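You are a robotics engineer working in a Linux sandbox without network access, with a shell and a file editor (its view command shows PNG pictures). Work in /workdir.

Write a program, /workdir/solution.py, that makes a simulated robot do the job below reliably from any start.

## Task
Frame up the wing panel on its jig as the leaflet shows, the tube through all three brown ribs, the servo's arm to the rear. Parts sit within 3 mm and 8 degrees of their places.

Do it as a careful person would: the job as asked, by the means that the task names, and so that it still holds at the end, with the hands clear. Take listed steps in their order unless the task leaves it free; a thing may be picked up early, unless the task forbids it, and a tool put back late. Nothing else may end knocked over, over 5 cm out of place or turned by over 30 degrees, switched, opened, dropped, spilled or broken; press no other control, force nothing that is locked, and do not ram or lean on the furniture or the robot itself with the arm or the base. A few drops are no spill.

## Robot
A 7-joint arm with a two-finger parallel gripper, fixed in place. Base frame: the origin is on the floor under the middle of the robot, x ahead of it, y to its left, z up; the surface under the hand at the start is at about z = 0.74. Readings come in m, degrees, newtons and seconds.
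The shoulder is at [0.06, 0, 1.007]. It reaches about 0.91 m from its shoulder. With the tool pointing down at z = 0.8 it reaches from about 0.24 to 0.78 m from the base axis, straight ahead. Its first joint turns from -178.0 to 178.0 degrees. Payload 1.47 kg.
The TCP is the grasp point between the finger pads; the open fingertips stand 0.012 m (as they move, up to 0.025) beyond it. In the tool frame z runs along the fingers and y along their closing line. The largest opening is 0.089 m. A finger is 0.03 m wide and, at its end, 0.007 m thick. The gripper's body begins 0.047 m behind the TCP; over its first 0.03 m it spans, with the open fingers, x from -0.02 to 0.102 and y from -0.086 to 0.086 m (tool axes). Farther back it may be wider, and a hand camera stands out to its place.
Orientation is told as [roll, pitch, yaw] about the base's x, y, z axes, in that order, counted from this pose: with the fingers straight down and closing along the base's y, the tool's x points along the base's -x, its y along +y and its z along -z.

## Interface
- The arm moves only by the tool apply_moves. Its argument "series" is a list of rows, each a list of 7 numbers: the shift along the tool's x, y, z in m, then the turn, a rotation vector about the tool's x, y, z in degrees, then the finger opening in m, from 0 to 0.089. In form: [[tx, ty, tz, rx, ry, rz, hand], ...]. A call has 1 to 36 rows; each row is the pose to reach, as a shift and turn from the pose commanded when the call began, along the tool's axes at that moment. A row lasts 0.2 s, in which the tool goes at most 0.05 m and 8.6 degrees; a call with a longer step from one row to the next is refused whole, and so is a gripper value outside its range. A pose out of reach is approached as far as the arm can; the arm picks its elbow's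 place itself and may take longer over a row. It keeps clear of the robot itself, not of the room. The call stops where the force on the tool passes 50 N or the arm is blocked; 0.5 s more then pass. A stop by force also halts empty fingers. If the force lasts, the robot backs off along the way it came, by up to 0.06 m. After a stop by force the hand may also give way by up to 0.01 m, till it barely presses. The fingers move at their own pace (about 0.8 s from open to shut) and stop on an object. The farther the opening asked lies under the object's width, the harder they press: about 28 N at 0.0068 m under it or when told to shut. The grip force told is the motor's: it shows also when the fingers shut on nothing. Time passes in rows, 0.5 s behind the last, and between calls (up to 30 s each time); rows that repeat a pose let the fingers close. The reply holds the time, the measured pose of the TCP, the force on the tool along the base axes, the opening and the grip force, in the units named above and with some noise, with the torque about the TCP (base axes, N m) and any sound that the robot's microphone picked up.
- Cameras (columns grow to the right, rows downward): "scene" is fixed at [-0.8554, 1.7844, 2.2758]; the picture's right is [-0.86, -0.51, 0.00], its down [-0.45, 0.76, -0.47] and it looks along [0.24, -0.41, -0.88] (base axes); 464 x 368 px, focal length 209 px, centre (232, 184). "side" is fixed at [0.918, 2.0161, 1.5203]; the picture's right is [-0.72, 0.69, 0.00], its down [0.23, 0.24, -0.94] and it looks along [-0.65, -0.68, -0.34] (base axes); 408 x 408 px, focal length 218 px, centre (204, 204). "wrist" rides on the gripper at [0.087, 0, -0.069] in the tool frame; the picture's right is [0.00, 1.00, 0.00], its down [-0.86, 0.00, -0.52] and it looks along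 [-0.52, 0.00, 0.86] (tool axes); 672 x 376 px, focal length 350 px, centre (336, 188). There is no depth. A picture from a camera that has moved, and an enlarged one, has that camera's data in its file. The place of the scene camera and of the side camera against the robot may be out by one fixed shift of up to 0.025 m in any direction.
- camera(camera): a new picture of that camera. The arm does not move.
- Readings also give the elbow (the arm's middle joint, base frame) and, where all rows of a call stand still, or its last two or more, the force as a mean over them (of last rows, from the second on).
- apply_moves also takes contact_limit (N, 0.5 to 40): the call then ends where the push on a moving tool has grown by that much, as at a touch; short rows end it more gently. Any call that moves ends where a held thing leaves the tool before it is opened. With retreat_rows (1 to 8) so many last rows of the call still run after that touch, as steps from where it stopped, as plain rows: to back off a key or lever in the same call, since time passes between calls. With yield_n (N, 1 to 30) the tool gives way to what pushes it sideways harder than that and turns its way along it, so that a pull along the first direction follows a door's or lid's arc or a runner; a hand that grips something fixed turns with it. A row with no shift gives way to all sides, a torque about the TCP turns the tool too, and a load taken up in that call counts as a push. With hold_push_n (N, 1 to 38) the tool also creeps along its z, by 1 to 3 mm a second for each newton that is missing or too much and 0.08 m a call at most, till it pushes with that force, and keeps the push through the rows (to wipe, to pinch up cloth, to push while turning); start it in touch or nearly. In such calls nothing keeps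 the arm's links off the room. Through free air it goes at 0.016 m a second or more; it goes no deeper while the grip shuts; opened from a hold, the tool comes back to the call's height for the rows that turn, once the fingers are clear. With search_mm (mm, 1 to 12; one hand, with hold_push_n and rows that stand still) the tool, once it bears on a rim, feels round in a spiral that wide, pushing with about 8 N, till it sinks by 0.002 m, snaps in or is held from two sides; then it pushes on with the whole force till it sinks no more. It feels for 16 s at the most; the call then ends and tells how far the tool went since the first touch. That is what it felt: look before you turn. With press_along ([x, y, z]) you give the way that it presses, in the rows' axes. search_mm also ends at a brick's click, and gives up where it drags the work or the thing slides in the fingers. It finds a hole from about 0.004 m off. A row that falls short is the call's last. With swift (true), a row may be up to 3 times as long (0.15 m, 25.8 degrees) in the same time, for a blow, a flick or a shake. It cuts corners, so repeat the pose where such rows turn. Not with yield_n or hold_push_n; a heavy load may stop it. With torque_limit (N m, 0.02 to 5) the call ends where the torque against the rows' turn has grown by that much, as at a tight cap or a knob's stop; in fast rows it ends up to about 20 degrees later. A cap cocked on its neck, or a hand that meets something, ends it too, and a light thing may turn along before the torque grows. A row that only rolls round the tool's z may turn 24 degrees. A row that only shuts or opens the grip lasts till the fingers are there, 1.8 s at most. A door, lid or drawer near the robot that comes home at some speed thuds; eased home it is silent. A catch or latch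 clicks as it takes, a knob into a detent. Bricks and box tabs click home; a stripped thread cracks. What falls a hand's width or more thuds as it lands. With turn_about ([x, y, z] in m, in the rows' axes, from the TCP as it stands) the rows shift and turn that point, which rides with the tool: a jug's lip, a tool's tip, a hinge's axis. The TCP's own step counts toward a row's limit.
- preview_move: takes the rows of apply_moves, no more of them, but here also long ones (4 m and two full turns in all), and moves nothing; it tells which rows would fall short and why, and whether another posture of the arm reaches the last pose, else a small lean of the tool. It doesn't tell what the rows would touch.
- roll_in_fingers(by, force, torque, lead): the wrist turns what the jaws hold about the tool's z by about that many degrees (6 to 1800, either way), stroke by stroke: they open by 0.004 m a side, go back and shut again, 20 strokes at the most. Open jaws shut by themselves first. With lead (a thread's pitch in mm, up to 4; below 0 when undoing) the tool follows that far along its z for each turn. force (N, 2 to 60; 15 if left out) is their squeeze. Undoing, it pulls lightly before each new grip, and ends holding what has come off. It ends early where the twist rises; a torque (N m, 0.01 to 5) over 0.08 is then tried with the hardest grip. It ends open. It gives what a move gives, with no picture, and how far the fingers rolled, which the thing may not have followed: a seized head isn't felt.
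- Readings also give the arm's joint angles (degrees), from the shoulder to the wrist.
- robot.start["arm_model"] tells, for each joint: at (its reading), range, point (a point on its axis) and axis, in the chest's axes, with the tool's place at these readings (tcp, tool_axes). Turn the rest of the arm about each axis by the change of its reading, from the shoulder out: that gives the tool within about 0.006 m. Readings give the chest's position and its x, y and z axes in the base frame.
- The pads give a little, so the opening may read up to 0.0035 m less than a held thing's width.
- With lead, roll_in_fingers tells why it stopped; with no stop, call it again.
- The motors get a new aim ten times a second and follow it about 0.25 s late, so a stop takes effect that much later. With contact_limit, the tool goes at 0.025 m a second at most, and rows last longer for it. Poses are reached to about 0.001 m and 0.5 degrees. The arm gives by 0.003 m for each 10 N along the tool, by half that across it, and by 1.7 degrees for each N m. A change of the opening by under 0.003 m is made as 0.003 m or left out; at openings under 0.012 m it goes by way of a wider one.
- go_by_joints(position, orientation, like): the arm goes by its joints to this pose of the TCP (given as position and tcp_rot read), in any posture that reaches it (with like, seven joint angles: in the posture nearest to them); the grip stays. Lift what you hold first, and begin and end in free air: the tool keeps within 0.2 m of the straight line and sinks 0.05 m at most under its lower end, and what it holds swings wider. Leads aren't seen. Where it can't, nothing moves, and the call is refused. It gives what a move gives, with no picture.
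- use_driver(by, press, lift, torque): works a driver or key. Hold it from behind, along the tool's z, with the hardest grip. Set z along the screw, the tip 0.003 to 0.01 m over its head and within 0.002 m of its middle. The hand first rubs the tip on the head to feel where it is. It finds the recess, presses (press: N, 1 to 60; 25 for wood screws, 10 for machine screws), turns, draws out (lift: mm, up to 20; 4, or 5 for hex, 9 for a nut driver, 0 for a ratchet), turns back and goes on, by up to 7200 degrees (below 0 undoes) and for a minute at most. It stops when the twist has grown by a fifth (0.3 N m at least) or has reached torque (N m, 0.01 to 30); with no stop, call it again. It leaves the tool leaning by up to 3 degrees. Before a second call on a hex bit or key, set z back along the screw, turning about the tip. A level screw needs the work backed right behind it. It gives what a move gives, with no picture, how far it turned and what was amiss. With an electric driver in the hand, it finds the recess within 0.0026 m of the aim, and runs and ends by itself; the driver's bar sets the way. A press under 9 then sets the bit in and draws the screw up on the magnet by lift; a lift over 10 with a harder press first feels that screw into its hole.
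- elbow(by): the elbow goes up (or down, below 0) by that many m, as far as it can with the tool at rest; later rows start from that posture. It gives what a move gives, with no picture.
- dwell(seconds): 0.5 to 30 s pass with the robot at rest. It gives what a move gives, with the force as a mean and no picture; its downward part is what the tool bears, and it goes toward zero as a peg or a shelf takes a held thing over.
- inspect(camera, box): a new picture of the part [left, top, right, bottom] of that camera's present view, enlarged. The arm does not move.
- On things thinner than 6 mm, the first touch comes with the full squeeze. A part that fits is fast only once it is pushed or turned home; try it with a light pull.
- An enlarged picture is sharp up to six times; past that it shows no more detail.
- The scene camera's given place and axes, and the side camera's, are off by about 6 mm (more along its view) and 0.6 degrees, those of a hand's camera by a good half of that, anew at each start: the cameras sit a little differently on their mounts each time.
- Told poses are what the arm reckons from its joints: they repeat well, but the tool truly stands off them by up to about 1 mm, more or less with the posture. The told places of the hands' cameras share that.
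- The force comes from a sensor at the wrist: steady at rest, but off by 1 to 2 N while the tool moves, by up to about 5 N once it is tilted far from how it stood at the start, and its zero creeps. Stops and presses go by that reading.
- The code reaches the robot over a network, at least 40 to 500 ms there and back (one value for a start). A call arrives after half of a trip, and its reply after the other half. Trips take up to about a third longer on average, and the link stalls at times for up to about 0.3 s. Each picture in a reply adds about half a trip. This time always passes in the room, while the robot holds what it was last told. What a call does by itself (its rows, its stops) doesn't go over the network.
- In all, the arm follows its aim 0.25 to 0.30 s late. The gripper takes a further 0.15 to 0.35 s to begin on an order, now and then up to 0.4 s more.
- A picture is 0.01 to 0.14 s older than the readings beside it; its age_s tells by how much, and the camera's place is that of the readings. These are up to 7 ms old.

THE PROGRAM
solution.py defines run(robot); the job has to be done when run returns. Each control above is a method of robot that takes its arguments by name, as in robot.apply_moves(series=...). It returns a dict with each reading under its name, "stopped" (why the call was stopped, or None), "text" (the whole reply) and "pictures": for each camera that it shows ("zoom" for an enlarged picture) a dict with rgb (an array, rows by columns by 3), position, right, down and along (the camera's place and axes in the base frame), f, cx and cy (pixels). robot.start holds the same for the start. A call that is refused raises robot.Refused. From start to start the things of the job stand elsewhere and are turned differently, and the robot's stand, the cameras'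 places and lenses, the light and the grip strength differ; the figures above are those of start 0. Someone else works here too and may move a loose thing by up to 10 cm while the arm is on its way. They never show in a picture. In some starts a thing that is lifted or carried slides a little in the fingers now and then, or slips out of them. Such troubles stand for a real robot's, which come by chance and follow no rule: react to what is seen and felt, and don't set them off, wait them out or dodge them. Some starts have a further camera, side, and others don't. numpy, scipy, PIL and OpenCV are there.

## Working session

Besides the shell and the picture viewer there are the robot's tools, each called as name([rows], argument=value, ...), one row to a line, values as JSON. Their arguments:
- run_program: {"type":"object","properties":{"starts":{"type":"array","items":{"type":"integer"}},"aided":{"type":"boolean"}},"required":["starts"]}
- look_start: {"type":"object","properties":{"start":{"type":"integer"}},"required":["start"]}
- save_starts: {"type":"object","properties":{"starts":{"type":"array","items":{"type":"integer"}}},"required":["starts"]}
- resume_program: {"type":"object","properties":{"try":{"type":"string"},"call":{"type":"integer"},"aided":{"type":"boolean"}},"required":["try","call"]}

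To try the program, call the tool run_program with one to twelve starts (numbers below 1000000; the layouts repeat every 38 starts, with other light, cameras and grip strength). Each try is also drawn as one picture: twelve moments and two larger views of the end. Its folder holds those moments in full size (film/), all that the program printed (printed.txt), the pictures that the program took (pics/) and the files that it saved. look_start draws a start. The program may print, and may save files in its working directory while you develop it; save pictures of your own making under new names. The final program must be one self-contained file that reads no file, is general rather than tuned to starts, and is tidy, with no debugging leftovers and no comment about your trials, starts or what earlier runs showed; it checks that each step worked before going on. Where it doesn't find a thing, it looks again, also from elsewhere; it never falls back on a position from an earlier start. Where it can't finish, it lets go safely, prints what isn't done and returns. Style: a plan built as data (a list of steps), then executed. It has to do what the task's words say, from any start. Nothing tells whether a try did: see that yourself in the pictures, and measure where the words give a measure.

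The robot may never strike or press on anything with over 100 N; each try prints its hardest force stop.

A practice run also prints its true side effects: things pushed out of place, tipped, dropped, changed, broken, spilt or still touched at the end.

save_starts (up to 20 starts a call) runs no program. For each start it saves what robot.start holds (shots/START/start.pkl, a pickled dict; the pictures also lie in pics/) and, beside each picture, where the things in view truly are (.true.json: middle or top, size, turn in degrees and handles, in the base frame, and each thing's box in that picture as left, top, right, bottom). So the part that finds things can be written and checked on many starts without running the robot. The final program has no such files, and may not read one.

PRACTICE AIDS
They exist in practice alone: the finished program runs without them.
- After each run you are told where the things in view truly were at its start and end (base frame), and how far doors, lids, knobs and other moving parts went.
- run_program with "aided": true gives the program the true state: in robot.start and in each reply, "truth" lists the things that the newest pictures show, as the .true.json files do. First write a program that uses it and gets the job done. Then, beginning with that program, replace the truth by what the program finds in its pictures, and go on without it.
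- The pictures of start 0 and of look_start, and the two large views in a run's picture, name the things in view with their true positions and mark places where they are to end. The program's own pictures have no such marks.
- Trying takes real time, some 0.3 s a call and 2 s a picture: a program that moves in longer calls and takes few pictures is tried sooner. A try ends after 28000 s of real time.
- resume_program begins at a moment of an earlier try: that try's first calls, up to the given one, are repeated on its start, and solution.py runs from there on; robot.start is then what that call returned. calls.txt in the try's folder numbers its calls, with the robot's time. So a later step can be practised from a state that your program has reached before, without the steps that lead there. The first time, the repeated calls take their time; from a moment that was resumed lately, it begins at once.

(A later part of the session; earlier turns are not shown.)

```bash
cd /workdir/dev; sed -n 286,305p src/50_job.py; cat src/10_geom.py src/20_shapes.py
```

```text
        hold = part.holds[rank]
        self.fumbles[part, rank] += 1
        self.cruise(self.hand(part, pose, hold, lean)[0] @ at(z=-25))
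        arm.tare()
        last = fit_shape([self.eye.look()], shape, pose, (0.05 if part.long else 1, 1, 0.05, 0.05, 0.05, 1),
                         (2, 1, 0.7), self.others(part), inv(pose) @ unrolled(pose))
        if last.share < 0.4 and (last.count or abs(hold[0, 3]) < 50):
            raise Trouble("it is not where it was")
        tool, held = self.hand(part, last.pose, hold, lean)
        if arm.move(tool @ at(z=-6), pace=5, contact_limit=6):
            arm.move(tool, pace=2, contact_limit=6)
        x, _, z, _, pitch, _ = gap(arm.pose, tool)
        if z > part.short:
            raise Trouble("the fingers met something on the way down")
        arm.grip(SHUT)
        arm.wait()
        if abs(arm.width - part.width) > 1.5:
            raise Trouble("the fingers did not get hold of it")
        self.held = at(x, 0, z, pitch=pitch) @ held
        self.fumbles[part, rank] -= 1
"""Frames up the wing panel on its jig.

Lengths are in mm, angles in degrees, poses are 4 x 4 matrices. The jig's frame has its origin
in the middle of the jig's top, x towards the trailing edge, y towards the root and z up.
"""
from collections import Counter
from contextlib import suppress
from dataclasses import dataclass, replace
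from itertools import product

import cv2
import numpy as np
from numpy.linalg import inv, norm
from scipy.spatial import ConvexHull
from scipy.spatial.transform import Rotation


class Trouble(Exception):
    """Something did not work out."""


# ---------------------------------------------------------------- poses

def frame(axes, origin):
    pose = np.eye(4)
    pose[:3, :3], pose[:3, 3] = axes, origin
    return pose


def at(x=0.0, y=0.0, z=0.0, yaw=0.0, pitch=0.0, roll=0.0):
    return frame(Rotation.from_euler("xyz", [roll, pitch, yaw], degrees=True).as_matrix(), [x, y, z])


def twist(step):
    """The pose of a shift and a rotation vector."""
    return frame(Rotation.from_rotvec(step[3:6], degrees=True).as_matrix(), step[:3])


def gap(a, b):
    """The shift and rotation vector that lead from pose a to pose b, in a's axes."""
    step = inv(a) @ b
    return np.r_[step[:3, 3], Rotation.from_matrix(step[:3, :3]).as_rotvec(degrees=True)]


def apply(pose, points):
    return np.asarray(points, float) @ pose[:3, :3].T + pose[:3, 3]


def unit(vectors):
    return vectors / np.maximum(norm(vectors, axis=-1, keepdims=True), 1e-9)


def heading(pose):
    return np.degrees(np.arctan2(pose[1, 0], pose[0, 0]))


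def roll_of(pose):
    return np.degrees(np.arctan2(pose[2, 1], pose[2, 2]))


def unrolled(pose, about=(0, 0, 0)):
    """This pose, turned round its x axis through a point of its own till its y axis is level."""
    return pose @ at(*about, roll=-roll_of(pose)) @ inv(at(*about))


def wrap(angle):
    return (angle + 180) % 360 - 180


DOWN = at(roll=180)  # the fingers point down, the camera is on the +x side


# ---------------------------------------------------------------- shapes

def box(xs, ys, zs):
    return np.array([(x, y, z) for x in xs for y in ys for z in zs], float)


def plate(outline, half=1.5):
    """An x-z outline, thickened along y."""
    return np.array([(x, y, z) for x, z in outline for y in (-half, half)], float)


def bar(section, half=172):
    """A y-z section, drawn out along x."""
    return np.array([(x, y, z) for y, z in section for x in (-half, half)], float)


def circle(a, b, radius, corners=24):
    turns = np.linspace(0, 2 * np.pi, corners, endpoint=False)
    return np.c_[a + radius * np.cos(turns), b + radius * np.sin(turns)]


def post(outline, low, high):
    """An x-y outline, drawn out along z."""
    return np.array([(x, y, z) for x, y in outline for z in (low, high)], float)


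def dots(a, b, step):
    """Points spread along the segment from a to b, and its direction at each."""
    a, b = np.asarray(a, float), np.asarray(b, float)
    length = norm(b - a)
    count = max(int(length / step), 3 if length > 2.5 else 1)
    return a + np.outer((np.arange(count) + 0.5) / count, b - a), np.tile(unit(b - a), (count, 1))


class Solid:
    """A union of convex pieces that rays can be cast against."""

    def __init__(self, paint, pieces):
        faces = [np.unique(ConvexHull(piece).equations.round(5), axis=0) for piece in pieces]
        most = max(map(len, faces))
        self.faces = np.array([np.resize(planes, (most, 4)) for planes in faces])
        self.paint, self.pieces, self.hull = paint, pieces, self

    def hit(self, eye, points, swell=0.0):
        """Where the ray from eye through each point first enters: 1 at the point, inf for a miss."""
        slope = self.faces[..., :3] @ (points - eye).T
        height = (self.faces[..., :3] @ eye + self.faces[..., 3] - swell)[..., None]
        crossing = -height / np.where(abs(slope) < 1e-9, 1e-9, slope)
        enter = np.where(slope <= -1e-9, crossing, 0).max(1)
        leave = np.where(slope > -1e-9, crossing, np.inf).min(1)
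        return np.where(enter < leave, enter, np.inf).min(0)

    def contains(self, points):
        return (self.faces[..., :3] @ points.T + self.faces[..., 3:] < 0).all(1).any(0)


class Shape(Solid):
    """A part's solid with points along its edges, and trims in other paints. Its origin is under its middle."""

    def __init__(self, paint, pieces, trims=()):
        super().__init__(paint, pieces)
        self.coats, self.corners = [self, *trims], np.vstack(pieces)
        self.hull, self.size = Solid(paint, [self.corners]), np.ptp(self.corners, axis=0)
        self.middle = self.corners.min(0) + self.size / 2
        rows = []
        for piece in pieces:
            hull = ConvexHull(piece)
            for i, neighbours in enumerate(hull.neighbors):
                for k, j in enumerate(neighbours):
                    one, two = hull.equations[i, :3], hull.equations[j, :3]
                    if i < j and one @ two < 0.9999:
                        points, along = dots(*piece[np.delete(hull.simplices[i], k)], 2.5)
                        rows.append(np.c_[points, along, np.tile(np.r_[one, two], (len(points), 1))])
        self.edges = np.vstack(rows).reshape(-1, 4, 3)

    def turned(self, **angles):
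        """The pose in which it is turned about its middle."""
        return at(*self.middle, **angles) @ at(*-self.middle)

    def skin(self, count, dice):
        """Random points on the hull, with their normals."""
        hull = ConvexHull(self.corners)
        triangles = self.corners[hull.simplices]
        areas = norm(np.cross(triangles[:, 1] - triangles[:, 0], triangles[:, 2] - triangles[:, 0]), axis=1)
        picks = np.searchsorted(np.cumsum(areas) / areas.sum(), (np.arange(count) + 0.5) / count)
        return np.einsum("nk,nki->ni", dice.dirichlet((1, 1, 1), count), triangles[picks]), hull.equations[picks, :3]

    def outline(self, eye):
        """Points of the silhouette seen from eye, with their edge's and their outward direction."""
        points, along, one, two = self.edges.transpose(1, 0, 2)
        sight = eye - points
        rim = (one * sight).sum(1) * (two * sight).sum(1) < 0
        points, along, normal = points[rim], along[rim], (one + two)[rim]
        out = unit(np.cross(along, sight[rim]))
        out *= np.sign((out * normal).sum(1))[:, None]
        free = np.isinf(self.hit(eye, points + 0.15 * out)) & np.isinf(self.hit(eye, points + 0.8 * out))
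        return points[free], along[free], out[free]

    def creases(self, eye):
        """Points of the sharp edges between two faces that are both seen from eye."""
        points, along, one, two = self.edges.transpose(1, 0, 2)
        sight = unit(eye - points)
        sharp = (np.minimum((one * sight).sum(1), (two * sight).sum(1)) > 0.15) & ((one * two).sum(1) < 0.5)
        for face, other in ((one, two), (two, one)):
            sharp[sharp] = self.hit(eye, (points + 0.1 * face - 0.5 * other)[sharp]) > 1
        return points[sharp], along[sharp], (one - two)[sharp]


def rib_shape():
    return Shape("wood", [plate(outline) for outline in (
        [(-62, 0), (-62, 14), (-54, 20), (-44, 23.5), (-37, 24.4), (-36.2, 23.4), (-36.2, 0)],
        [(-36.2, 0), (-36.2, 19), (-33.75, 19), (-33.75, 0)],
        [(-33.75, 8.2), (-33.75, 19), (-30.25, 19), (-30.25, 8.2)],
        [(-30.25, 0), (-30.25, 19), (-27.8, 19), (-27.8, 0)],
        [(-27.8, 0), (-27.8, 24), (-27, 25), (-16, 24.8), (4, 22.5), (24, 19), (36.25, 15.7), (36.25, 0)],
        [(36.25, 6.2), (36.25, 15.7), (39.75, 14.8), (39.75, 6.2)],
        [(39.75, 0), (39.75, 14.8), (62, 9), (62, 0)])])


def spar_shape(height):
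    """A comb: a rail with teeth between the slots for the ribs."""
    stops = np.r_[-173.75, STATIONS, 173.75]
    teeth = [(a + 1.75, b - 1.75) for a, b in zip(stops, stops[1:])]
    return Shape("wood", [box((-172, 172), (-1.5, 1.5), (0, height / 2))] + [
        plate([(a, height / 2), (a, height - 1), (a + (a > -172), height),
               (b - (b < 172), height), (b, height - 1), (b, height / 2)]) for a, b in teeth])


STATIONS = np.arange(160, -161, -40)  # the ribs' places along the span, from the root on
BAY = (-1, -60, 0)                    # the middle of the yellow patch
MAT, TABLE_TOP = -12, -21             # the heights of the mat that the kit stands on, and of the table

RIB, TALL_SPAR, LOW_SPAR = rib_shape(), spar_shape(16), spar_shape(12)
TOP_SPAR = Shape("black", [box((-172, 172), (-4, 4), (0, 6))])
LEADING_EDGE = Shape("wood", [bar([(5.5, 0), (5.5, 14), (0, 12.2), (-4, 8.6), (-5.5, 5), (-5.3, 1.5), (-4, 0)])])
TRAILING_EDGE = Shape("wood", [bar([(-13, 0), (-13, 9), (13, 2.5), (13, 0)])])
TUBE = Shape("black", [bar(circle(0, 4, 4), 75)])
BARS = TOP_SPAR, LEADING_EDGE, TRAILING_EDGE, TUBE  # their outlines do not tell their roll
PLATES = RIB, TALL_SPAR, LOW_SPAR                   # they stand on an edge, and can fall flat
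MOUNT = Shape("yellow", [box((-31.3, 31.3), (-17.5, 17.5), (0, 3)), box((21.6, 27.2), (-5.8, 5.8), (3, 20))]
              + [box((-17.2, 16.2), (6.6 * side, 10.5 * side), (3, 12)) for side in (-1, 1)]
              + [box(xs, (-6.6, 6.6), (3, 12)) for xs in ((-17.2, -12.7), (11.7, 16.2))])
SERVO = Shape("black", [box((-11.4, 11.4), (-5.8, 5.8), (0, 23.5)), box((-15.9, 15.9), (-5.7, 5.7), (10.5, 12)),
                        post(circle(6, 0, 5.3, 12), 23.5, 27.7)],
              [Shape("white", [post([(x, y * side) for x, y in ((2.2, 1.7), (3.7, 3), (21, 2.1), (22.2, 1))
                                     for side in (-1, 1)], 28.1, 30)]),
               *[Shape("orange", [box((-9.1, 9.1), (5.9 * side, 6.1 * side), (12.3, 20.7))]) for side in (-1, 1)]])


def jig_lines():
    """The thin white lines of the plan on the jig."""
    lines = [((x, -170), (x, 170)) for x in (-76.9, 83.9)]
    lines += [((x, y - 35), (x, y - 5)) for x in (-66.15, -37.9, -34.2, 32.05, 36.05, 58.05) for y in STATIONS[:-1]]
    lines += [((a, y + side), (b, y + side)) for y in STATIONS[3:] for side in (-1.87, 1.87)
              for a, b in ((-63, -41), (-31, 29), (39, 55))]
    lines += [((a, y), (b, y)) for y in (-171.7, 172) for a, b in ((-75, -68), (60, 82))]
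    return [np.vstack(rows) for rows in zip(*[dots((*a, 0), (*b, 0), 4) for a, b in lines])]


def jig_borders():
    """The borders of the jig's blue: points, their directions, and the way out of the blue."""
    borders = [((-88, 190), (100, 190)), ((100, 190), (100, -190)), ((100, -190), (-100, -190)),
               ((-100, -190), (-100, 118)), ((-90, 122), (-90, 188)),
               ((-31, -76.2), (29.4, -76.2)), ((29.4, -76.2), (29.4, -43.8)),
               ((29.4, -43.8), (-31, -43.8)), ((-31, -43.8), (-31, -76.2))]
    borders += [((-60 * side - 4, y + 2.2 * side), (60 * side - 4, y + 2.2 * side))[::-1]
                for y in STATIONS[:3] for side in (-1, 1)]
    points, along = [np.vstack(rows) for rows in zip(*[dots((*a, 0), (*b, 0), 4) for a, b in borders])]
    return points, along, np.cross([0, 0, 1], along)


def blocks(spots, length, width, zs):
    return [box((x - length / 2, x + length / 2), (y - width / 2, y + width / 2), zs) for x, y in spots]


RIB_RACKS = [(-109, 227), (56, 264), (-109, 264), (56, 301), (-109, 301), (56, 338), (-109, 338), (56, 375),
             (-109, 375)]
SPAR_RACKS = [(-20, -226), (-20, -260)]
JIG_LINES, JIG_BORDERS = jig_lines(), jig_borders()
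JIG_FITTINGS = Solid("wood", [
    *blocks(product((-36, 34), (-171.5, 171.5)), 18, 15, (0, 10)),
    *blocks([*product((-80.5, 87.5), (-145, -60, 60, 145)), *product((-71.5, 67.5), (-175.5, 175.5))], 6, 6, (0, 9))])
PATCH = Solid("yellow", blocks([BAY[:2]], 60.5, 32.5, (-0.1, 0)))
FIXTURES = [  # all that the kit has besides its parts, in the jig's frame
    JIG_FITTINGS,
    PATCH,
    Solid("blue", blocks([(0, 0)], 200, 380, (MAT, 0))),
    Solid("green", blocks([(-22, 0)], 356, 800, (TABLE_TOP, MAT))),
    Solid("wood", [*PATCH.pieces, *blocks([(-95, 155)], 10, 70, (-0.1, 0)),
                   *blocks(product([-4], STATIONS[:3]), 124, 4.4, (-0.1, 0))]),
    Solid("wood", [*blocks([(x + block, y + side) for x, y in RIB_RACKS for block in (-49, 21) for side in (-4.5, 4.5)],
                           11, 5, (MAT, -2)),
                   *blocks([(x + block, y + side) for x, y in SPAR_RACKS for block in (-100, 100) for side in (-4.5, 4.5)],
                           11, 5, (MAT, -2)),
                   *blocks(product((-129, 88), [-336]), 8, 112, (MAT, -2)),
                   *blocks(product((-157.5, -142.5), (70, 150)), 7, 8, (MAT, 2)),
                   *blocks(product((-105.5, 105.5), (-155, 155)), 10, 30, (MAT, -2)),
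                   *blocks(product([-14], (-195.5, 195.5)), 30, 10, (MAT, -2))])]


def finger_length(opening):
    """How far the fingertips stand beyond the TCP."""
    return np.interp(opening, (0, 12, 26, 40, 60, 89), (23.7, 24.65, 24.8, 23.7, 20.65, 11.8))


def fingers(opening):
    """What the fingers hide, in the tool's frame."""
    tip, inner = finger_length(opening), opening / 2
    return Solid(None, [box(xs, (side * inner, side * (inner + thick)), (-60, tip - back)) for side in (-1, 1)
                        for xs, thick, back in (((-15, 15), 7.5, 0), ((-15, 15), 15, 12), ((-20, 20), 45, 26))])
```

```bash
cd /workdir/dev; cat src/30_vision.py src/40_arm.py; cat trace.py dbg.py build.sh
```

```text
# ---------------------------------------------------------------- pictures

JIG_BLUE = np.array([88, 123, 168])
UNSEEN = 0.3  # how well a part fits where the picture cannot tell: 1 is on its paint, 0 far from it
PAINTS = {  # per paint: a measure that is higher on it than round it, the least step at its edge, its least value
    "wood": (lambda r, g, b: (r - b + 0.3 * (r - 90).clip(0)) / (r + b + 10), 0.12, 0.07),
    "yellow": (lambda r, g, b: np.clip((r - b) / (r + b + 10), 0.2, 1), 0.12, 0.5),
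    "orange": (lambda r, g, b: (r - g) / (r + g + 10), 0.1, 0.18),
    "black": (lambda r, g, b: -np.log(np.sqrt((r - g) ** 2 + (g - b) ** 2) + 15), 0.25, -3.4),
    "white": (lambda r, g, b: np.log((2 * np.minimum(r, b) - np.maximum(r, b)).clip(0) + 30), 0.25, 4.8),
    "blue": (lambda r, g, b: (b - np.maximum(r, g)) / (b + np.maximum(r, g) + 10), 0.07, 0.05),
    "line": (lambda r, g, b: np.log(r + g + b + 30), 0.03, None),
    "shade": (lambda r, g, b: np.log(r + g + b + 30), 0.08, None),
}


class View:
    """A picture of the hand camera, with the place of the camera and of what hides things from it."""

    def __init__(self, picture, balance, mounting):
        self.rgb = cv2.GaussianBlur(picture["rgb"].astype(np.float32), (0, 0), 0.6) * np.float32(balance)
        self.f, self.centre = picture["f"], np.array([picture["cx"], picture["cy"]]) - 0.5
        axes = Rotation.from_matrix(np.transpose([picture[k] for k in ("right", "down", "along")]))
        self.told = frame(axes.as_matrix(), np.array(picture["position"]) * 1000)
        self.pose = self.told @ mounting
        self.screens = []  # (solid, pose) of the fingers

    def channel(self, paint):
        return PAINTS[paint][0](*cv2.split(self.rgb))

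    def shows(self, paint):
        return self.channel(paint) > PAINTS[paint][2]

    def covered(self, solids):
        """The mask of the pixels on or next to these (solid, pose)."""
        mask = np.zeros(self.rgb.shape[:2], np.uint8)
        for solid, pose in solids:
            for piece in solid.hull.pieces:
                cv2.fillConvexPoly(mask, cv2.convexHull(np.int32(self.pixels(piece, pose).round().clip(-9999, 9999))), 1)
        return cv2.dilate(mask, np.ones((5, 5))) > 0

    def pixels(self, points, pose=np.eye(4)):
        """Where points given in the frame pose show; those behind the camera fall far outside."""
        seen = apply(inv(self.pose) @ pose, points)
        return seen[..., :2] / np.maximum(seen[..., 2:], 1e-3) * self.f + self.centre

    def inside(self, pixels, margin=0):
        return ((pixels > margin) & (pixels < np.array(self.rgb.shape[1::-1]) - 1 - margin)).all(-1)

    def sample(self, image, points, pose=np.eye(4)):
        """What an image of this view holds where these points show. Its rim stands for all that is beyond."""
        spots = np.int32(self.pixels(points, pose).round().clip(0, np.array(image.shape[1::-1]) - 1))
        return image[spots[..., 1], spots[..., 0]]

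    def ground(self, pixels, height):
        """The points at that height which show at these pixels."""
        rays = np.c_[(pixels - self.centre) / self.f, np.ones(len(pixels))] @ self.pose[:3, :3].T
        return self.pose[:3, 3] + rays * ((height - self.pose[2, 3]) / np.minimum(rays[:, 2], -1e-3))[:, None]

    def hit(self, solid, pose, points, swell=0.0):
        back = inv(pose)
        return solid.hit(apply(back, self.pose[:3, 3]), apply(back, points), swell)

    def clear(self, points, screens, swell=0.8):
        """Which points are in the picture and hidden neither by the fingers nor by these screens."""
        free = self.inside(self.pixels(points), 3)
        for solid, pose in [*self.screens, *screens]:
            free[free] = self.hit(solid, pose, points[free], swell) > 1
        return free

    def trace(self, paint, pose, points, along, out, reach):
        """Looks across each point's edge, reach to either side, for the paint's border or a thin line."""
        spots = self.pixels(points, pose)
        tangent = unit(self.pixels(points + 0.1 * along, pose) - spots)
        normal = tangent[:, ::-1] * (-1, 1)
        if out is not None:
            normal *= np.sign(((self.pixels(points + 0.1 * out, pose) - spots) * normal).sum(1))[:, None]
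        scale = self.f / apply(inv(self.pose) @ pose, points)[:, 2]
        span = max(reach * np.median(scale), 1.5)
        steps = np.arange(-np.ceil(span) - 4, np.ceil(span) + 4.1, 0.5)
        grid = np.float32(spots[:, None] + normal[:, None] * steps[:, None])
        colours = np.mean([cv2.remap(self.rgb, grid + np.float32(k * tangent[:, None]), None, cv2.INTER_CUBIC,
                                     borderMode=cv2.BORDER_REPLICATE) for k in (-1, 0, 1)], 0).clip(0)
        profile = PAINTS[paint][0](*np.moveaxis(colours, 2, 0))
        before, middle, after = profile[:, :-12], profile[:, 6:-6], profile[:, 12:]
        if out is None:
            answer, strength = middle - (before + after) / 2, middle - np.maximum(before, after)
            merit = answer
        else:
            answer, strength = norm(colours[:, 4:-8] - colours[:, 8:-4], axis=2), before - after
            strength = abs(strength) if paint == "shade" else strength
            merit = np.sqrt(answer) * strength
        steps = steps[7:-7]
        left, peak, right = answer[:, :-2], answer[:, 1:-1], answer[:, 2:]
        good = (peak >= left) & (peak > right) & (strength[:, 1:-1] > PAINTS[paint][1])
        best = np.arange(len(points)), np.argmax(good * merit[:, 1:-1] * np.exp(-(steps / span) ** 2), 1)
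        bend = np.minimum(left[best] - 2 * peak[best] + right[best], -1e-9)
        shift = steps[best[1]] + np.clip(0.25 * (left[best] - right[best]) / bend, -0.5, 0.5)
        found = good[best]
        return Match(self, points[found], (spots + normal * shift[:, None])[found], normal[found], scale[found],
                     len(points))


@dataclass
class Match:
    """Points of a model and the edges found for them in one view."""
    view: View
    points: np.ndarray
    spots: np.ndarray
    normals: np.ndarray
    scales: np.ndarray
    sought: int

    def misses(self, pose):
        return ((self.view.pixels(self.points, pose) - self.spots) * self.normals).sum(1) / self.scales


def solve(misses, spread, start, width):
    """The step that makes the misses small, outliers aside, where it is expected within spread of zero."""
    step, stiffness = start.copy(), np.diag(1 / np.square(spread))
    for _ in range(5):
        miss = misses(step)
        slopes = np.transpose([(misses(step + 0.01 * nudge) - miss) / 0.01 for nudge in np.eye(len(step))])
        weighted = slopes.T / (1 + (miss / width) ** 2) / 0.3 ** 2
        step -= np.linalg.solve(weighted @ slopes + stiffness, weighted @ miss + stiffness @ step)
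    return step


@dataclass
class Fit:
    """A fitted pose, the share of the model's visible points that lie on an edge there, and their number."""
    pose: np.ndarray
    share: float
    count: int
    matches: list

    @property
    def worth(self):
        return self.count * self.share ** 2


def fit(match, guess, spread, reaches, pivot=np.eye(4)):
    """Moves a model from guess onto the edges that match(pose, reach) finds; spread is in pivot's axes."""
    def posed(step):
        return guess @ pivot @ twist(step) @ inv(pivot)

    step = np.zeros(6)
    for reach in reaches:
        matches = match(posed(step), reach)
        if sum(len(m.points) for m in matches) < 8:
            return Fit(guess, 0.0, 0, [])
        step = solve(lambda s: np.concatenate([m.misses(posed(s)) for m in matches]), spread, step, reach / 2.5)
    count = sum(np.sum(abs(m.misses(posed(step))) < 0.45) for m in matches)
    return Fit(posed(step), count / sum(m.sought for m in matches), int(count), matches)


def fit_shape(views, shape, guess, spread, reaches, others, pivot=np.eye(4)):
    """Fits a part by its edges. others are the (solid, pose) of all that may hide it or blend with it."""
    def trace(view, pose, reach, coat, paint, points, along, out):
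        beside = apply(pose, points + 0.5 * out)
        free = view.clear(beside, []) & view.clear(apply(pose, points - 0.5 * out), [])
        for other, place in [*others, *[(other, pose) for other in shape.coats if other is not coat]]:
            depth = view.hit(other.hull, place, beside[free], 0.3)
            free[free] = np.isinf(depth) if other.paint == paint else depth > 0.985
        return [view.trace(paint, pose, points[free], along[free], out[free], reach)] if free.any() else []

    def match(pose, reach):
        matches = []
        for view, coat in product(views, shape.coats):
            eye = apply(inv(pose), view.pose[:3, 3])
            matches += trace(view, pose, reach, coat, coat.paint, *coat.outline(eye))
            if coat.paint == "yellow":
                matches += trace(view, pose, reach, coat, "shade", *coat.creases(eye))
        return matches

    return fit(match, guess, spread, reaches, pivot)


def slack(shape, shift, roll):
    """The spread of a part's pose whose ends may be off by shift."""
    turn = np.degrees(2 * shift / shape.size[0])
    return np.array([shift, shift, shift, roll, turn, turn])


def fit_jig(views, guess, others=(), rough=0):
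    """Fits the jig by its printed lines and the borders of its blue. It may be rough mm off."""
    screens = [(shape.hull, place) for shape, place in others if shape not in FIXTURES]

    def matcher(paint, points, along, out=None):
        def match(pose, reach):
            seen = [view.clear(apply(pose, points), [*screens, (JIG_FITTINGS, pose)]) for view in views]
            return [view.trace(paint, pose, points[free], along[free], None if out is None else out[free], reach)
                    for view, free in zip(views, seen) if free.any()]
        return match

    borders, lines = matcher("blue", *JIG_BORDERS), matcher("line", *JIG_LINES)
    if rough:
        guess = fit(borders, guess, (rough, rough, rough, 0.3, 0.3, 2), (rough, rough / 2, 2, 1.5)).pose
        return fit(lines, guess, (3, 3, 3, 1, 1, 1), (1.5, 1, 0.7, 0.7))
    return fit(lambda *place: lines(*place) + borders(*place), guess, (1, 1, 0.7, 0.05, 0.05, 0.2), (3, 1.5, 1, 0.7))


def blobs(mask):
    """The pixels of each connected patch of a mask, the largest first."""
    count, labels, stats, _ = cv2.connectedComponentsWithStats(np.uint8(mask))
    for label in sorted(range(1, count), key=lambda k: -stats[k, cv2.CC_STAT_AREA]):
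        yield np.argwhere(labels == label)[:, ::-1]


def rectangle(points):
    """The middle, length, width and heading of the smallest rectangle round some points."""
    middle, (a, b), angle = cv2.minAreaRect(np.float32(points[:, :2]))
    return np.array(middle), max(a, b), min(a, b), angle + 90 * (b > a)


def spot_jig(view, height):
    """The rough pose of the jig if the largest blue patch is all of it, and that patch's middle."""
    blue = view.shows("blue")
    patch = next(blobs(cv2.morphologyEx(np.uint8(blue), cv2.MORPH_CLOSE, np.ones((7, 7)))), ())
    if len(patch) < 1500:
        return None, None
    middle, length, width, angle = rectangle(view.ground(patch, height))
    if abs(length - 380) > 30 or abs(width - 200) > 20:
        return None, middle
    poses = [at(*middle, height, angle + turn) for turn in (90, -90)]
    return max(poses, key=lambda pose: view.sample(view.channel("wood"), BAY, pose)), middle


def clues(view, paint, jig, others):
    """The pixels of a paint that nothing known accounts for, and for each pixel how well a part would fit there."""
    x, y, _ = apply(inv(jig), view.ground(np.argwhere(view.rgb[..., 0] > -1)[:, ::-1], jig[2, 3] + MAT)).T
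    off_mat = np.maximum(abs(x + 22) - 178, abs(y) - 400).reshape(view.rgb.shape[:2])
    blind = (off_mat > (-2 if paint == "wood" else 50)) | view.covered(
        [*view.screens, *[(other, place) for other, place in others if other.paint == paint and other is not PATCH]])
    mask = cv2.morphologyEx(np.uint8(view.shows(paint) & ~blind), cv2.MORPH_OPEN, np.ones((3, 3)))
    nearness = 1 / (1 + cv2.distanceTransform(1 - mask, cv2.DIST_L2, 3) / 3)
    blind |= view.covered([(other, place) for other, place in others if other not in FIXTURES])
    return mask, np.pad(np.maximum(nearness, UNSEEN * blind)[1:-1, 1:-1], 1, constant_values=UNSEEN)


def lengthwise(views, shape, pose, jig, others):
    """The least shift along itself by which a long part covers as much of its paint and as little else as it can."""
    half, xs = int(shape.size[0] / 2), np.arange(-400, 401)
    ridge = np.outer(xs, (1, 0, 0)) + (0, 0, shape.size[2] - 1)
    votes = np.zeros(len(xs))
    for view in views:
        nearness = view.sample(clues(view, shape.paint, jig, others)[1], ridge, pose)
        votes += np.select([nearness > 0.55, abs(nearness - UNSEEN) > 1e-4], [1, -1])
    scores, shifts = np.convolve(np.sign(votes), np.ones(2 * half + 1), "valid"), xs[half:-half]
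    return shifts[np.argmax(scores - 0.1 * abs(shifts))]


def roughness(views, shape, pose):
    """How much the colour changes along the line on which a spar at this pose has its slots."""
    line = apply(pose, [(x, 0, 0.75 * shape.size[2]) for x in range(-170, 171)])
    profiles = [view.sample(view.rgb, line[view.clear(line, [])]) for view in views]
    return sum(norm(colours[4:] - colours[:-4], axis=1).sum() for colours in profiles)


def hunt(views, shape, jig, others):
    """Rough poses for a part that may lie anyhow in these views: random throws that climb onto its paint."""
    dice = np.random.default_rng(0)
    coats = [(*coat.skin(90 if coat is shape else 20, dice), [clues(view, coat.paint, jig, others) for view in views])
             for coat in shape.coats[:2]]
    patches = [(view, patch) for view, (mask, _) in zip(views, coats[0][2]) for patch in blobs(mask) if len(patch) > 40]

    def merit(turns, middles):
        total = 0
        for points, normals, maps in coats:
            places = (points - shape.middle) @ turns.transpose(0, 2, 1) + middles[:, None]
            for view, (_, nearness) in zip(views, maps):
                facing = np.einsum("ki,nji,nj->nk", normals, turns, view.pose[:3, 3] - middles).clip(1)
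                total += np.average(view.sample(nearness, places), 1, facing)
            total -= 0.3 * (jig[2, 3] + TABLE_TOP - 2 - places[..., 2].min(1)).clip(0)
        return total

    def throw(roll):
        view, patch = patches[dice.integers(len(patches))]
        a, b = view.ground(dice.choice(patch, 2), jig[2, 3] + dice.uniform(TABLE_TOP, 30))
        pose = at(*a, np.degrees(np.arctan2(*(b - a)[1::-1])), 0, roll)
        return pose[:3, :3], apply(pose, shape.middle - dice.choice(coats[0][0]))

    poses = []
    for roll in (0, 90, -90) if patches else ():
        turns, middles = map(np.array, zip(*[throw(roll) for _ in range(2000)]))
        merits = merit(turns, middles)
        for count in (150, 40, 12):
            keep = np.argsort(-merits)[:count]
            turns, middles, merits = turns[keep], middles[keep], merits[keep]
            for _ in range(40):
                steps = dice.normal(size=(count, 6)) * slack(shape, 4, 12) * (shape.size[0] / 30, 1, 1, 1, 1, 1)
                steps *= 10 ** dice.uniform(-1, 0, (count, 1))
                tried = (turns @ Rotation.from_rotvec(steps[:, 3:], degrees=True).as_matrix(),
                         middles + np.einsum("nij,nj->ni", turns, steps[:, :3]))
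                gained = merit(*tried)
                better = gained > merits
                turns[better], middles[better], merits[better] = tried[0][better], tried[1][better], gained[better]
        poses += [frame(turns[k], middles[k]) @ at(yaw=flip) @ at(*-shape.middle)
                  for k in np.argsort(-merits)[:6:2] for flip in (0, 180)]
    return poses
# ---------------------------------------------------------------- the arm and its camera

OPEN, SHUT = 89.0, 0.0
WRIST = (0, 0, -247)  # in the tool's frame
SHOULDER_REACH = 628  # how far from the shoulder the wrist's bend may go with the elbow still bent


class Arm:
    """Moves of the tool, in the base frame. Each starts from the measured pose."""

    def __init__(self, robot):
        self.robot, self.opening, self.zero = robot, OPEN, np.zeros(6)
        self.read(robot.start)
        self.shoulder = (np.array(robot.start["arm_model"]["point"][1]) + robot.start["chest position"]) * 1000

    def read(self, reply):
        self.reply = reply
        roll, pitch, yaw = reply["tcp_rot"]
        self.pose = at(*np.array(reply["position"]) * 1000, yaw, pitch, roll) @ at(pitch=180)
        self.width = reply["grip_width"] * 1000
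        self.load = np.r_[reply.get("mean force") or reply["contact_force"], reply["moment"]]

    def order(self, control, **arguments):
        try:
            self.read(control(**arguments))
        except self.robot.Refused as refusal:
            raise Trouble(f"the robot refused ({refusal})")

    def tare(self):
        self.zero = self.load

    def push(self):
        """The force on the tool."""
        return (self.load - self.zero)[:3]

    def rows(self, steps, **options):
        """Runs steps (shift and rotation vector, in the tool's axes). Tells whether nothing stopped them."""
        series = [[*map(float, step[:3] / 1000), *map(float, step[3:]), self.opening / 1000] for step in steps]
        self.order(self.robot.apply_moves, series=series, **options)
        if self.opening == SHUT and self.width < 1.2:
            raise Trouble("it is not between the fingers")
        return not self.reply["stopped"]

    def move(self, goal, pace=35.0, turn=7.0, rest=1, **options):
        """Goes straight to goal, by pace mm or turn degrees a row. Tells whether it got there."""
        while True:
            start, way = self.pose, gap(self.pose, goal)
            count = int(max(norm(way[:3]) / pace, norm(way[3:]) / turn)) + 1
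            steps = [way * k / count for k in range(1, min(count, 32) + 1)]
            if not self.rows(steps + steps[-1:] * rest, **options):
                return False
            if norm(gap(start @ twist(steps[-1]), self.pose)[:3]) > 10:
                return False
            if count <= 32:
                return True

    def go(self, goal, **options):
        """A move through free air."""
        if not self.move(goal, **options):
            raise Trouble(f"the arm did not get through ({self.reply['stopped'] or 'out of reach'})")

    def rise(self, by, **options):
        self.go(at(z=by) @ self.pose, **options)

    def travel(self, goal, **options):
        """A longer move, with the wrist turning the way round that its last joint allows."""
        turn = self.bearing(goal) - self.bearing(self.pose) + self.reply["joint angles"][6] - self.wrist_turn(goal)
        if abs(turn) > 120:
            halfway = at(*(self.pose[:3, 3] + goal[:3, 3]) / 2, turn / 2)
            self.go(halfway @ frame(self.pose[:3, :3], 0), rest=0, **options)
        self.go(goal, **options)

    def nudge(self, shift):
        """Shifts the tool's aim a little, in the base's axes, and lets the force settle."""
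        if not self.rows([np.r_[shift @ self.pose[:3, :3], 0, 0, 0]] * 3):
            raise Trouble(f"the arm was stopped ({self.reply['stopped']})")

    def relax(self):
        """Gives way to what pushes the tool, till it barely does."""
        for _ in range(6):
            if norm(self.push()) > 2.5:
                self.nudge(self.push() * (0.3, 0.3, 0.45))

    def grip(self, opening):
        self.opening = float(opening)
        self.rows(np.zeros((1, 6)))

    def wait(self):
        self.order(self.robot.dwell, seconds=0.5)

    def reaches(self, pose):
        """Whether the tool can take this pose without stretching the arm out."""
        arm = apply(pose, WRIST) - self.shoulder
        along = arm @ pose[:3, 2]
        return np.hypot(along, norm(arm - along * pose[:3, 2]) - 76) < SHOULDER_REACH

    def within_reach(self, pose):
        """This pose, with the wrist leaning towards the shoulder as far as it has to."""
        hinge = at(*pose[:3, 3], yaw=self.bearing(pose))
        poses = [hinge @ at(pitch=-lean) @ inv(hinge) @ pose for lean in range(40)]
        return next(filter(self.reaches, poses), pose)

    def bearing(self, pose):
        x, y, _ = apply(pose, WRIST) - self.shoulder
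        return np.degrees(np.arctan2(y, x))

    def wrist_turn(self, pose):
        """The last joint's angle at this pose, if the elbow stands upright."""
        return wrap(self.bearing(pose) - heading(pose))

    def swing(self, goal):
        """Goes to goal by the joints, into the posture with the elbow upright. High over the table only."""
        roll, pitch, yaw = Rotation.from_matrix((goal @ at(pitch=180))[:3, :3]).as_euler("xyz", degrees=True)
        like = [self.bearing(goal), 10, 0, 110, 0, 60, np.clip(self.wrist_turn(goal), -170, 170)]
        self.order(self.robot.go_by_joints, position=[float(v) for v in goal[:3, 3] / 1000],
                   orientation=[float(roll), float(pitch), float(yaw)], like=[float(v) for v in like])
        if self.reply["stopped"]:
            raise Trouble(f"the arm was stopped ({self.reply['stopped']})")
        self.wait()


class Eye:
    """The hand camera, and how it really sits on the hand."""

    def __init__(self, arm):
        self.arm, self.balance, self.mounting = arm, np.ones(3), np.eye(4)
        self.seat = inv(arm.pose) @ View(arm.robot.start["pictures"]["wrist"], self.balance, self.mounting).told

    def view(self, picture):
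        view = View(picture, self.balance, self.mounting)
        view.tool = view.told @ inv(self.seat)
        view.screens = [(fingers(self.arm.width), view.tool)]
        return view

    def look(self):
        return self.view(self.arm.robot.camera(camera="wrist")["pictures"]["wrist"])

    def stance(self, target, distance, yaw, pitch=0.0, above=8.0):
        """The tool's pose from which target shows that far away, that many degrees over the picture's middle."""
        tool = at(yaw=yaw, pitch=pitch) @ DOWN
        camera = tool @ self.seat @ self.mounting @ at(roll=above)
        return at(*(np.asarray(target) - apply(camera, (0, 0, distance)))) @ tool




import sys,traceback
LAST={};CAP=3600
def jp(T):
    T=inv(LAST['b'].jig)@T;return np.r_[T[:3,3],Rotation.from_matrix(T[:3,:3]).as_euler('xyz',degrees=True)]
def instrument(robot,save=False):
    def wrapc(f):
        def g(**k):
            r=f(**k);LAST['r']=r;LAST['n']=LAST.get('n',0)+1;return r
        return g
    robot.camera=wrapc(robot.camera)
    G=globals()
    fs=G['fit_shape'];fj=G['fit_jig']
    def caller():
        f=sys._getframe(2)
        while f.f_code.co_name.startswith('<'): f=f.f_back
        return f.f_code.co_name
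    def fit_shape(views,shape,guess,*a,**k):
        f=fs(views,shape,guess,*a,**k);who=caller()
        if who=='search':
            if f.share>.4: print(f'   fit[{who}] {f.share:.2f} {f.count}',jp(f.pose))
        else:
            print(f'   fit[{who}] n{LAST["n"]} {f.share:.2f} {f.count}',gap(guess,f.pose),tr(shape,f.pose))
            if save or f.share<.62:
                for i,v in enumerate(views): overlay(f"v{LAST['n']:03d}_{who}_{i}",v,f,[(shape,f.pose)])
        return f
    def fit_jig(views,guess,*a,**k):
        f=fj(views,guess,*a,**k);who=caller()
        if who=='sight': print(f'   jig[{who}] {f.share:.2f} {f.count}',gap(guess,f.pose))
        return f
    G['fit_shape']=fit_shape;G['fit_jig']=fit_jig
    rows=Arm.rows
    def rows2(self,steps,**o):
        ok=False
        if time.time()-LAST['t0']>CAP: raise SystemError('time cap')
        try:
            ok=rows(self,steps,**o)
            return ok
        finally:
            if (not ok or sys._getframe(1).f_code.co_name=='nudge' or o) and LAST['b'].jig is not None:
                B=LAST['b'];T=self.pose@at(z=finger_length(self.width)) if B.held is None else self.pose@B.held
                print('   ','tips' if B.held is None else 'part','c' if o else ' ',jp(T)[:3],'F',self.load-self.zero,'w %.1f'%self.width,(self.reply['stopped'] or '')[:60])
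    Arm.rows=rows2
    def spy(name,after):
        f=getattr(Builder,name)
        def g(self,*a,**k):
            r=f(self,*a,**k);after(self,r,*a);return r
        setattr(Builder,name,g)
    init=Builder.__init__
    def init2(self,*a):
        LAST['b']=self;init(self,*a)
    Builder.__init__=init2
    spy('calibrate',lambda b,r:print('JIG',sh(b.jig),sh(b.eye.mounting),b.eye.balance))
    spy('sort_ribs',lambda b,r:print('BROWN',[b.lying[p][:2,3] for p in b.lying if 'brown' in p.name]))
    spy('locate',lambda b,r,p:print('   AT %s t %.0f err %.1f'%(p.name,b.arm.reply['time'],b.error(p)),jp(b.jig@b.lying[p]),gap(b.place_of(p),b.lying[p]) if b.error(p)<8 else ''))
    spy('grasp',lambda b,r,*a:print('   GRASP',a[0].holds[r[0]][:3,3],'yaw %.0f'%heading(a[0].holds[r[0]]),r[1:]))
    spy('sink',lambda b,r,*a:print('   SINK %.1f'%r))
    spy('rub',lambda b,r,*a:print('   RUB',r))
    spy('install',lambda b,r,p,_:print('DONE',p.name,'t %.0f'%b.arm.reply['time'],'real %.0f'%(time.time()-LAST['t0'])))
    LAST['t0']=time.time()
def tr(shape,pose):
    nm={id(RIB):'rib',id(TALL_SPAR):'tall',id(LOW_SPAR):'low',id(TOP_SPAR):'top spar',id(LEADING_EDGE):'leading',id(TRAILING_EDGE):'trailing',id(TUBE):'tube',id(MOUNT):'mount',id(SERVO):'wing servo'}[id(shape)]
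    c=np.vstack([x.corners for x in shape.coats]);mid=apply(pose,(c.min(0)+c.max(0))/2)
    t=truth(LAST['r'],nm,mid)
    return '' if not t else f"T-m {(np.array(t['centre'])*1000-mid).round(1)} yaw {t['yaw']} tilt {t['tilt']}"
class Tee:
    def __init__(s): s.f=open('log.txt','w',buffering=1);s.line=''
    def write(s,t):
        s.f.write(t);s.line+=t
        if s.line.endswith('\n'):
            if not s.line.startswith((' ','DONE','JIG','BROWN')): sys.__stdout__.write(s.line)
            s.line=''
    def flush(s): pass
run0=run
def run(robot):
    sys.stdout=Tee();instrument(robot)
    try: (globals().get('test') or run0)(robot)
    except Exception: print(traceback.format_exc())
    sys.stdout=sys.__stdout__


import pickle,time
np.set_printoptions(precision=2,suppress=True,linewidth=190)
def sh(T): return gap(np.eye(4),T)
def overlay(name,view,found=None,shapes=()):
    im=np.clip(view.rgb,0,255).astype(np.uint8)[...,::-1].copy();k=2
    im=cv2.resize(im,None,fx=k,fy=k,interpolation=cv2.INTER_CUBIC)
    def dot(p,c):
        for x,y in p:
            if abs(x)<5000 and abs(y)<5000: cv2.circle(im,(int(round((x+.5)*k-.5)),int(round((y+.5)*k-.5))),1,c,-1)
    for shape,pose in shapes:
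        pts=shape.outline(apply(inv(pose),view.pose[:3,3]))[0]
        dot(view.pixels(pts,pose),(255,0,255))
    if found:
        for m in found.matches:
            if m.view is view:
                ok=abs(m.misses(found.pose))<.45
                dot(m.spots[ok],(0,255,0));dot(m.spots[~ok],(0,0,255))
    cv2.imwrite(name+'.jpg',im,[1,88])
def truth(reply,name,near):
    best=None
    for t in (reply.get('truth') or []) if not isinstance(reply.get('truth'),dict) else reply['truth'].get('things',[]):
        if name in t['name']:
            d=norm(np.array(t['centre'])*1000-near)
            if best is None or d<best[0]: best=(d,t)
#!/bin/bash
# build.sh [tail]
cd /workdir/dev; cat src/*.py > main.py
if [ -n "$1" ]; then cat main.py "$@" > ../solution.py; else cp main.py ../solution.py; fi
python3 -m py_compile ../solution.py && echo built
```

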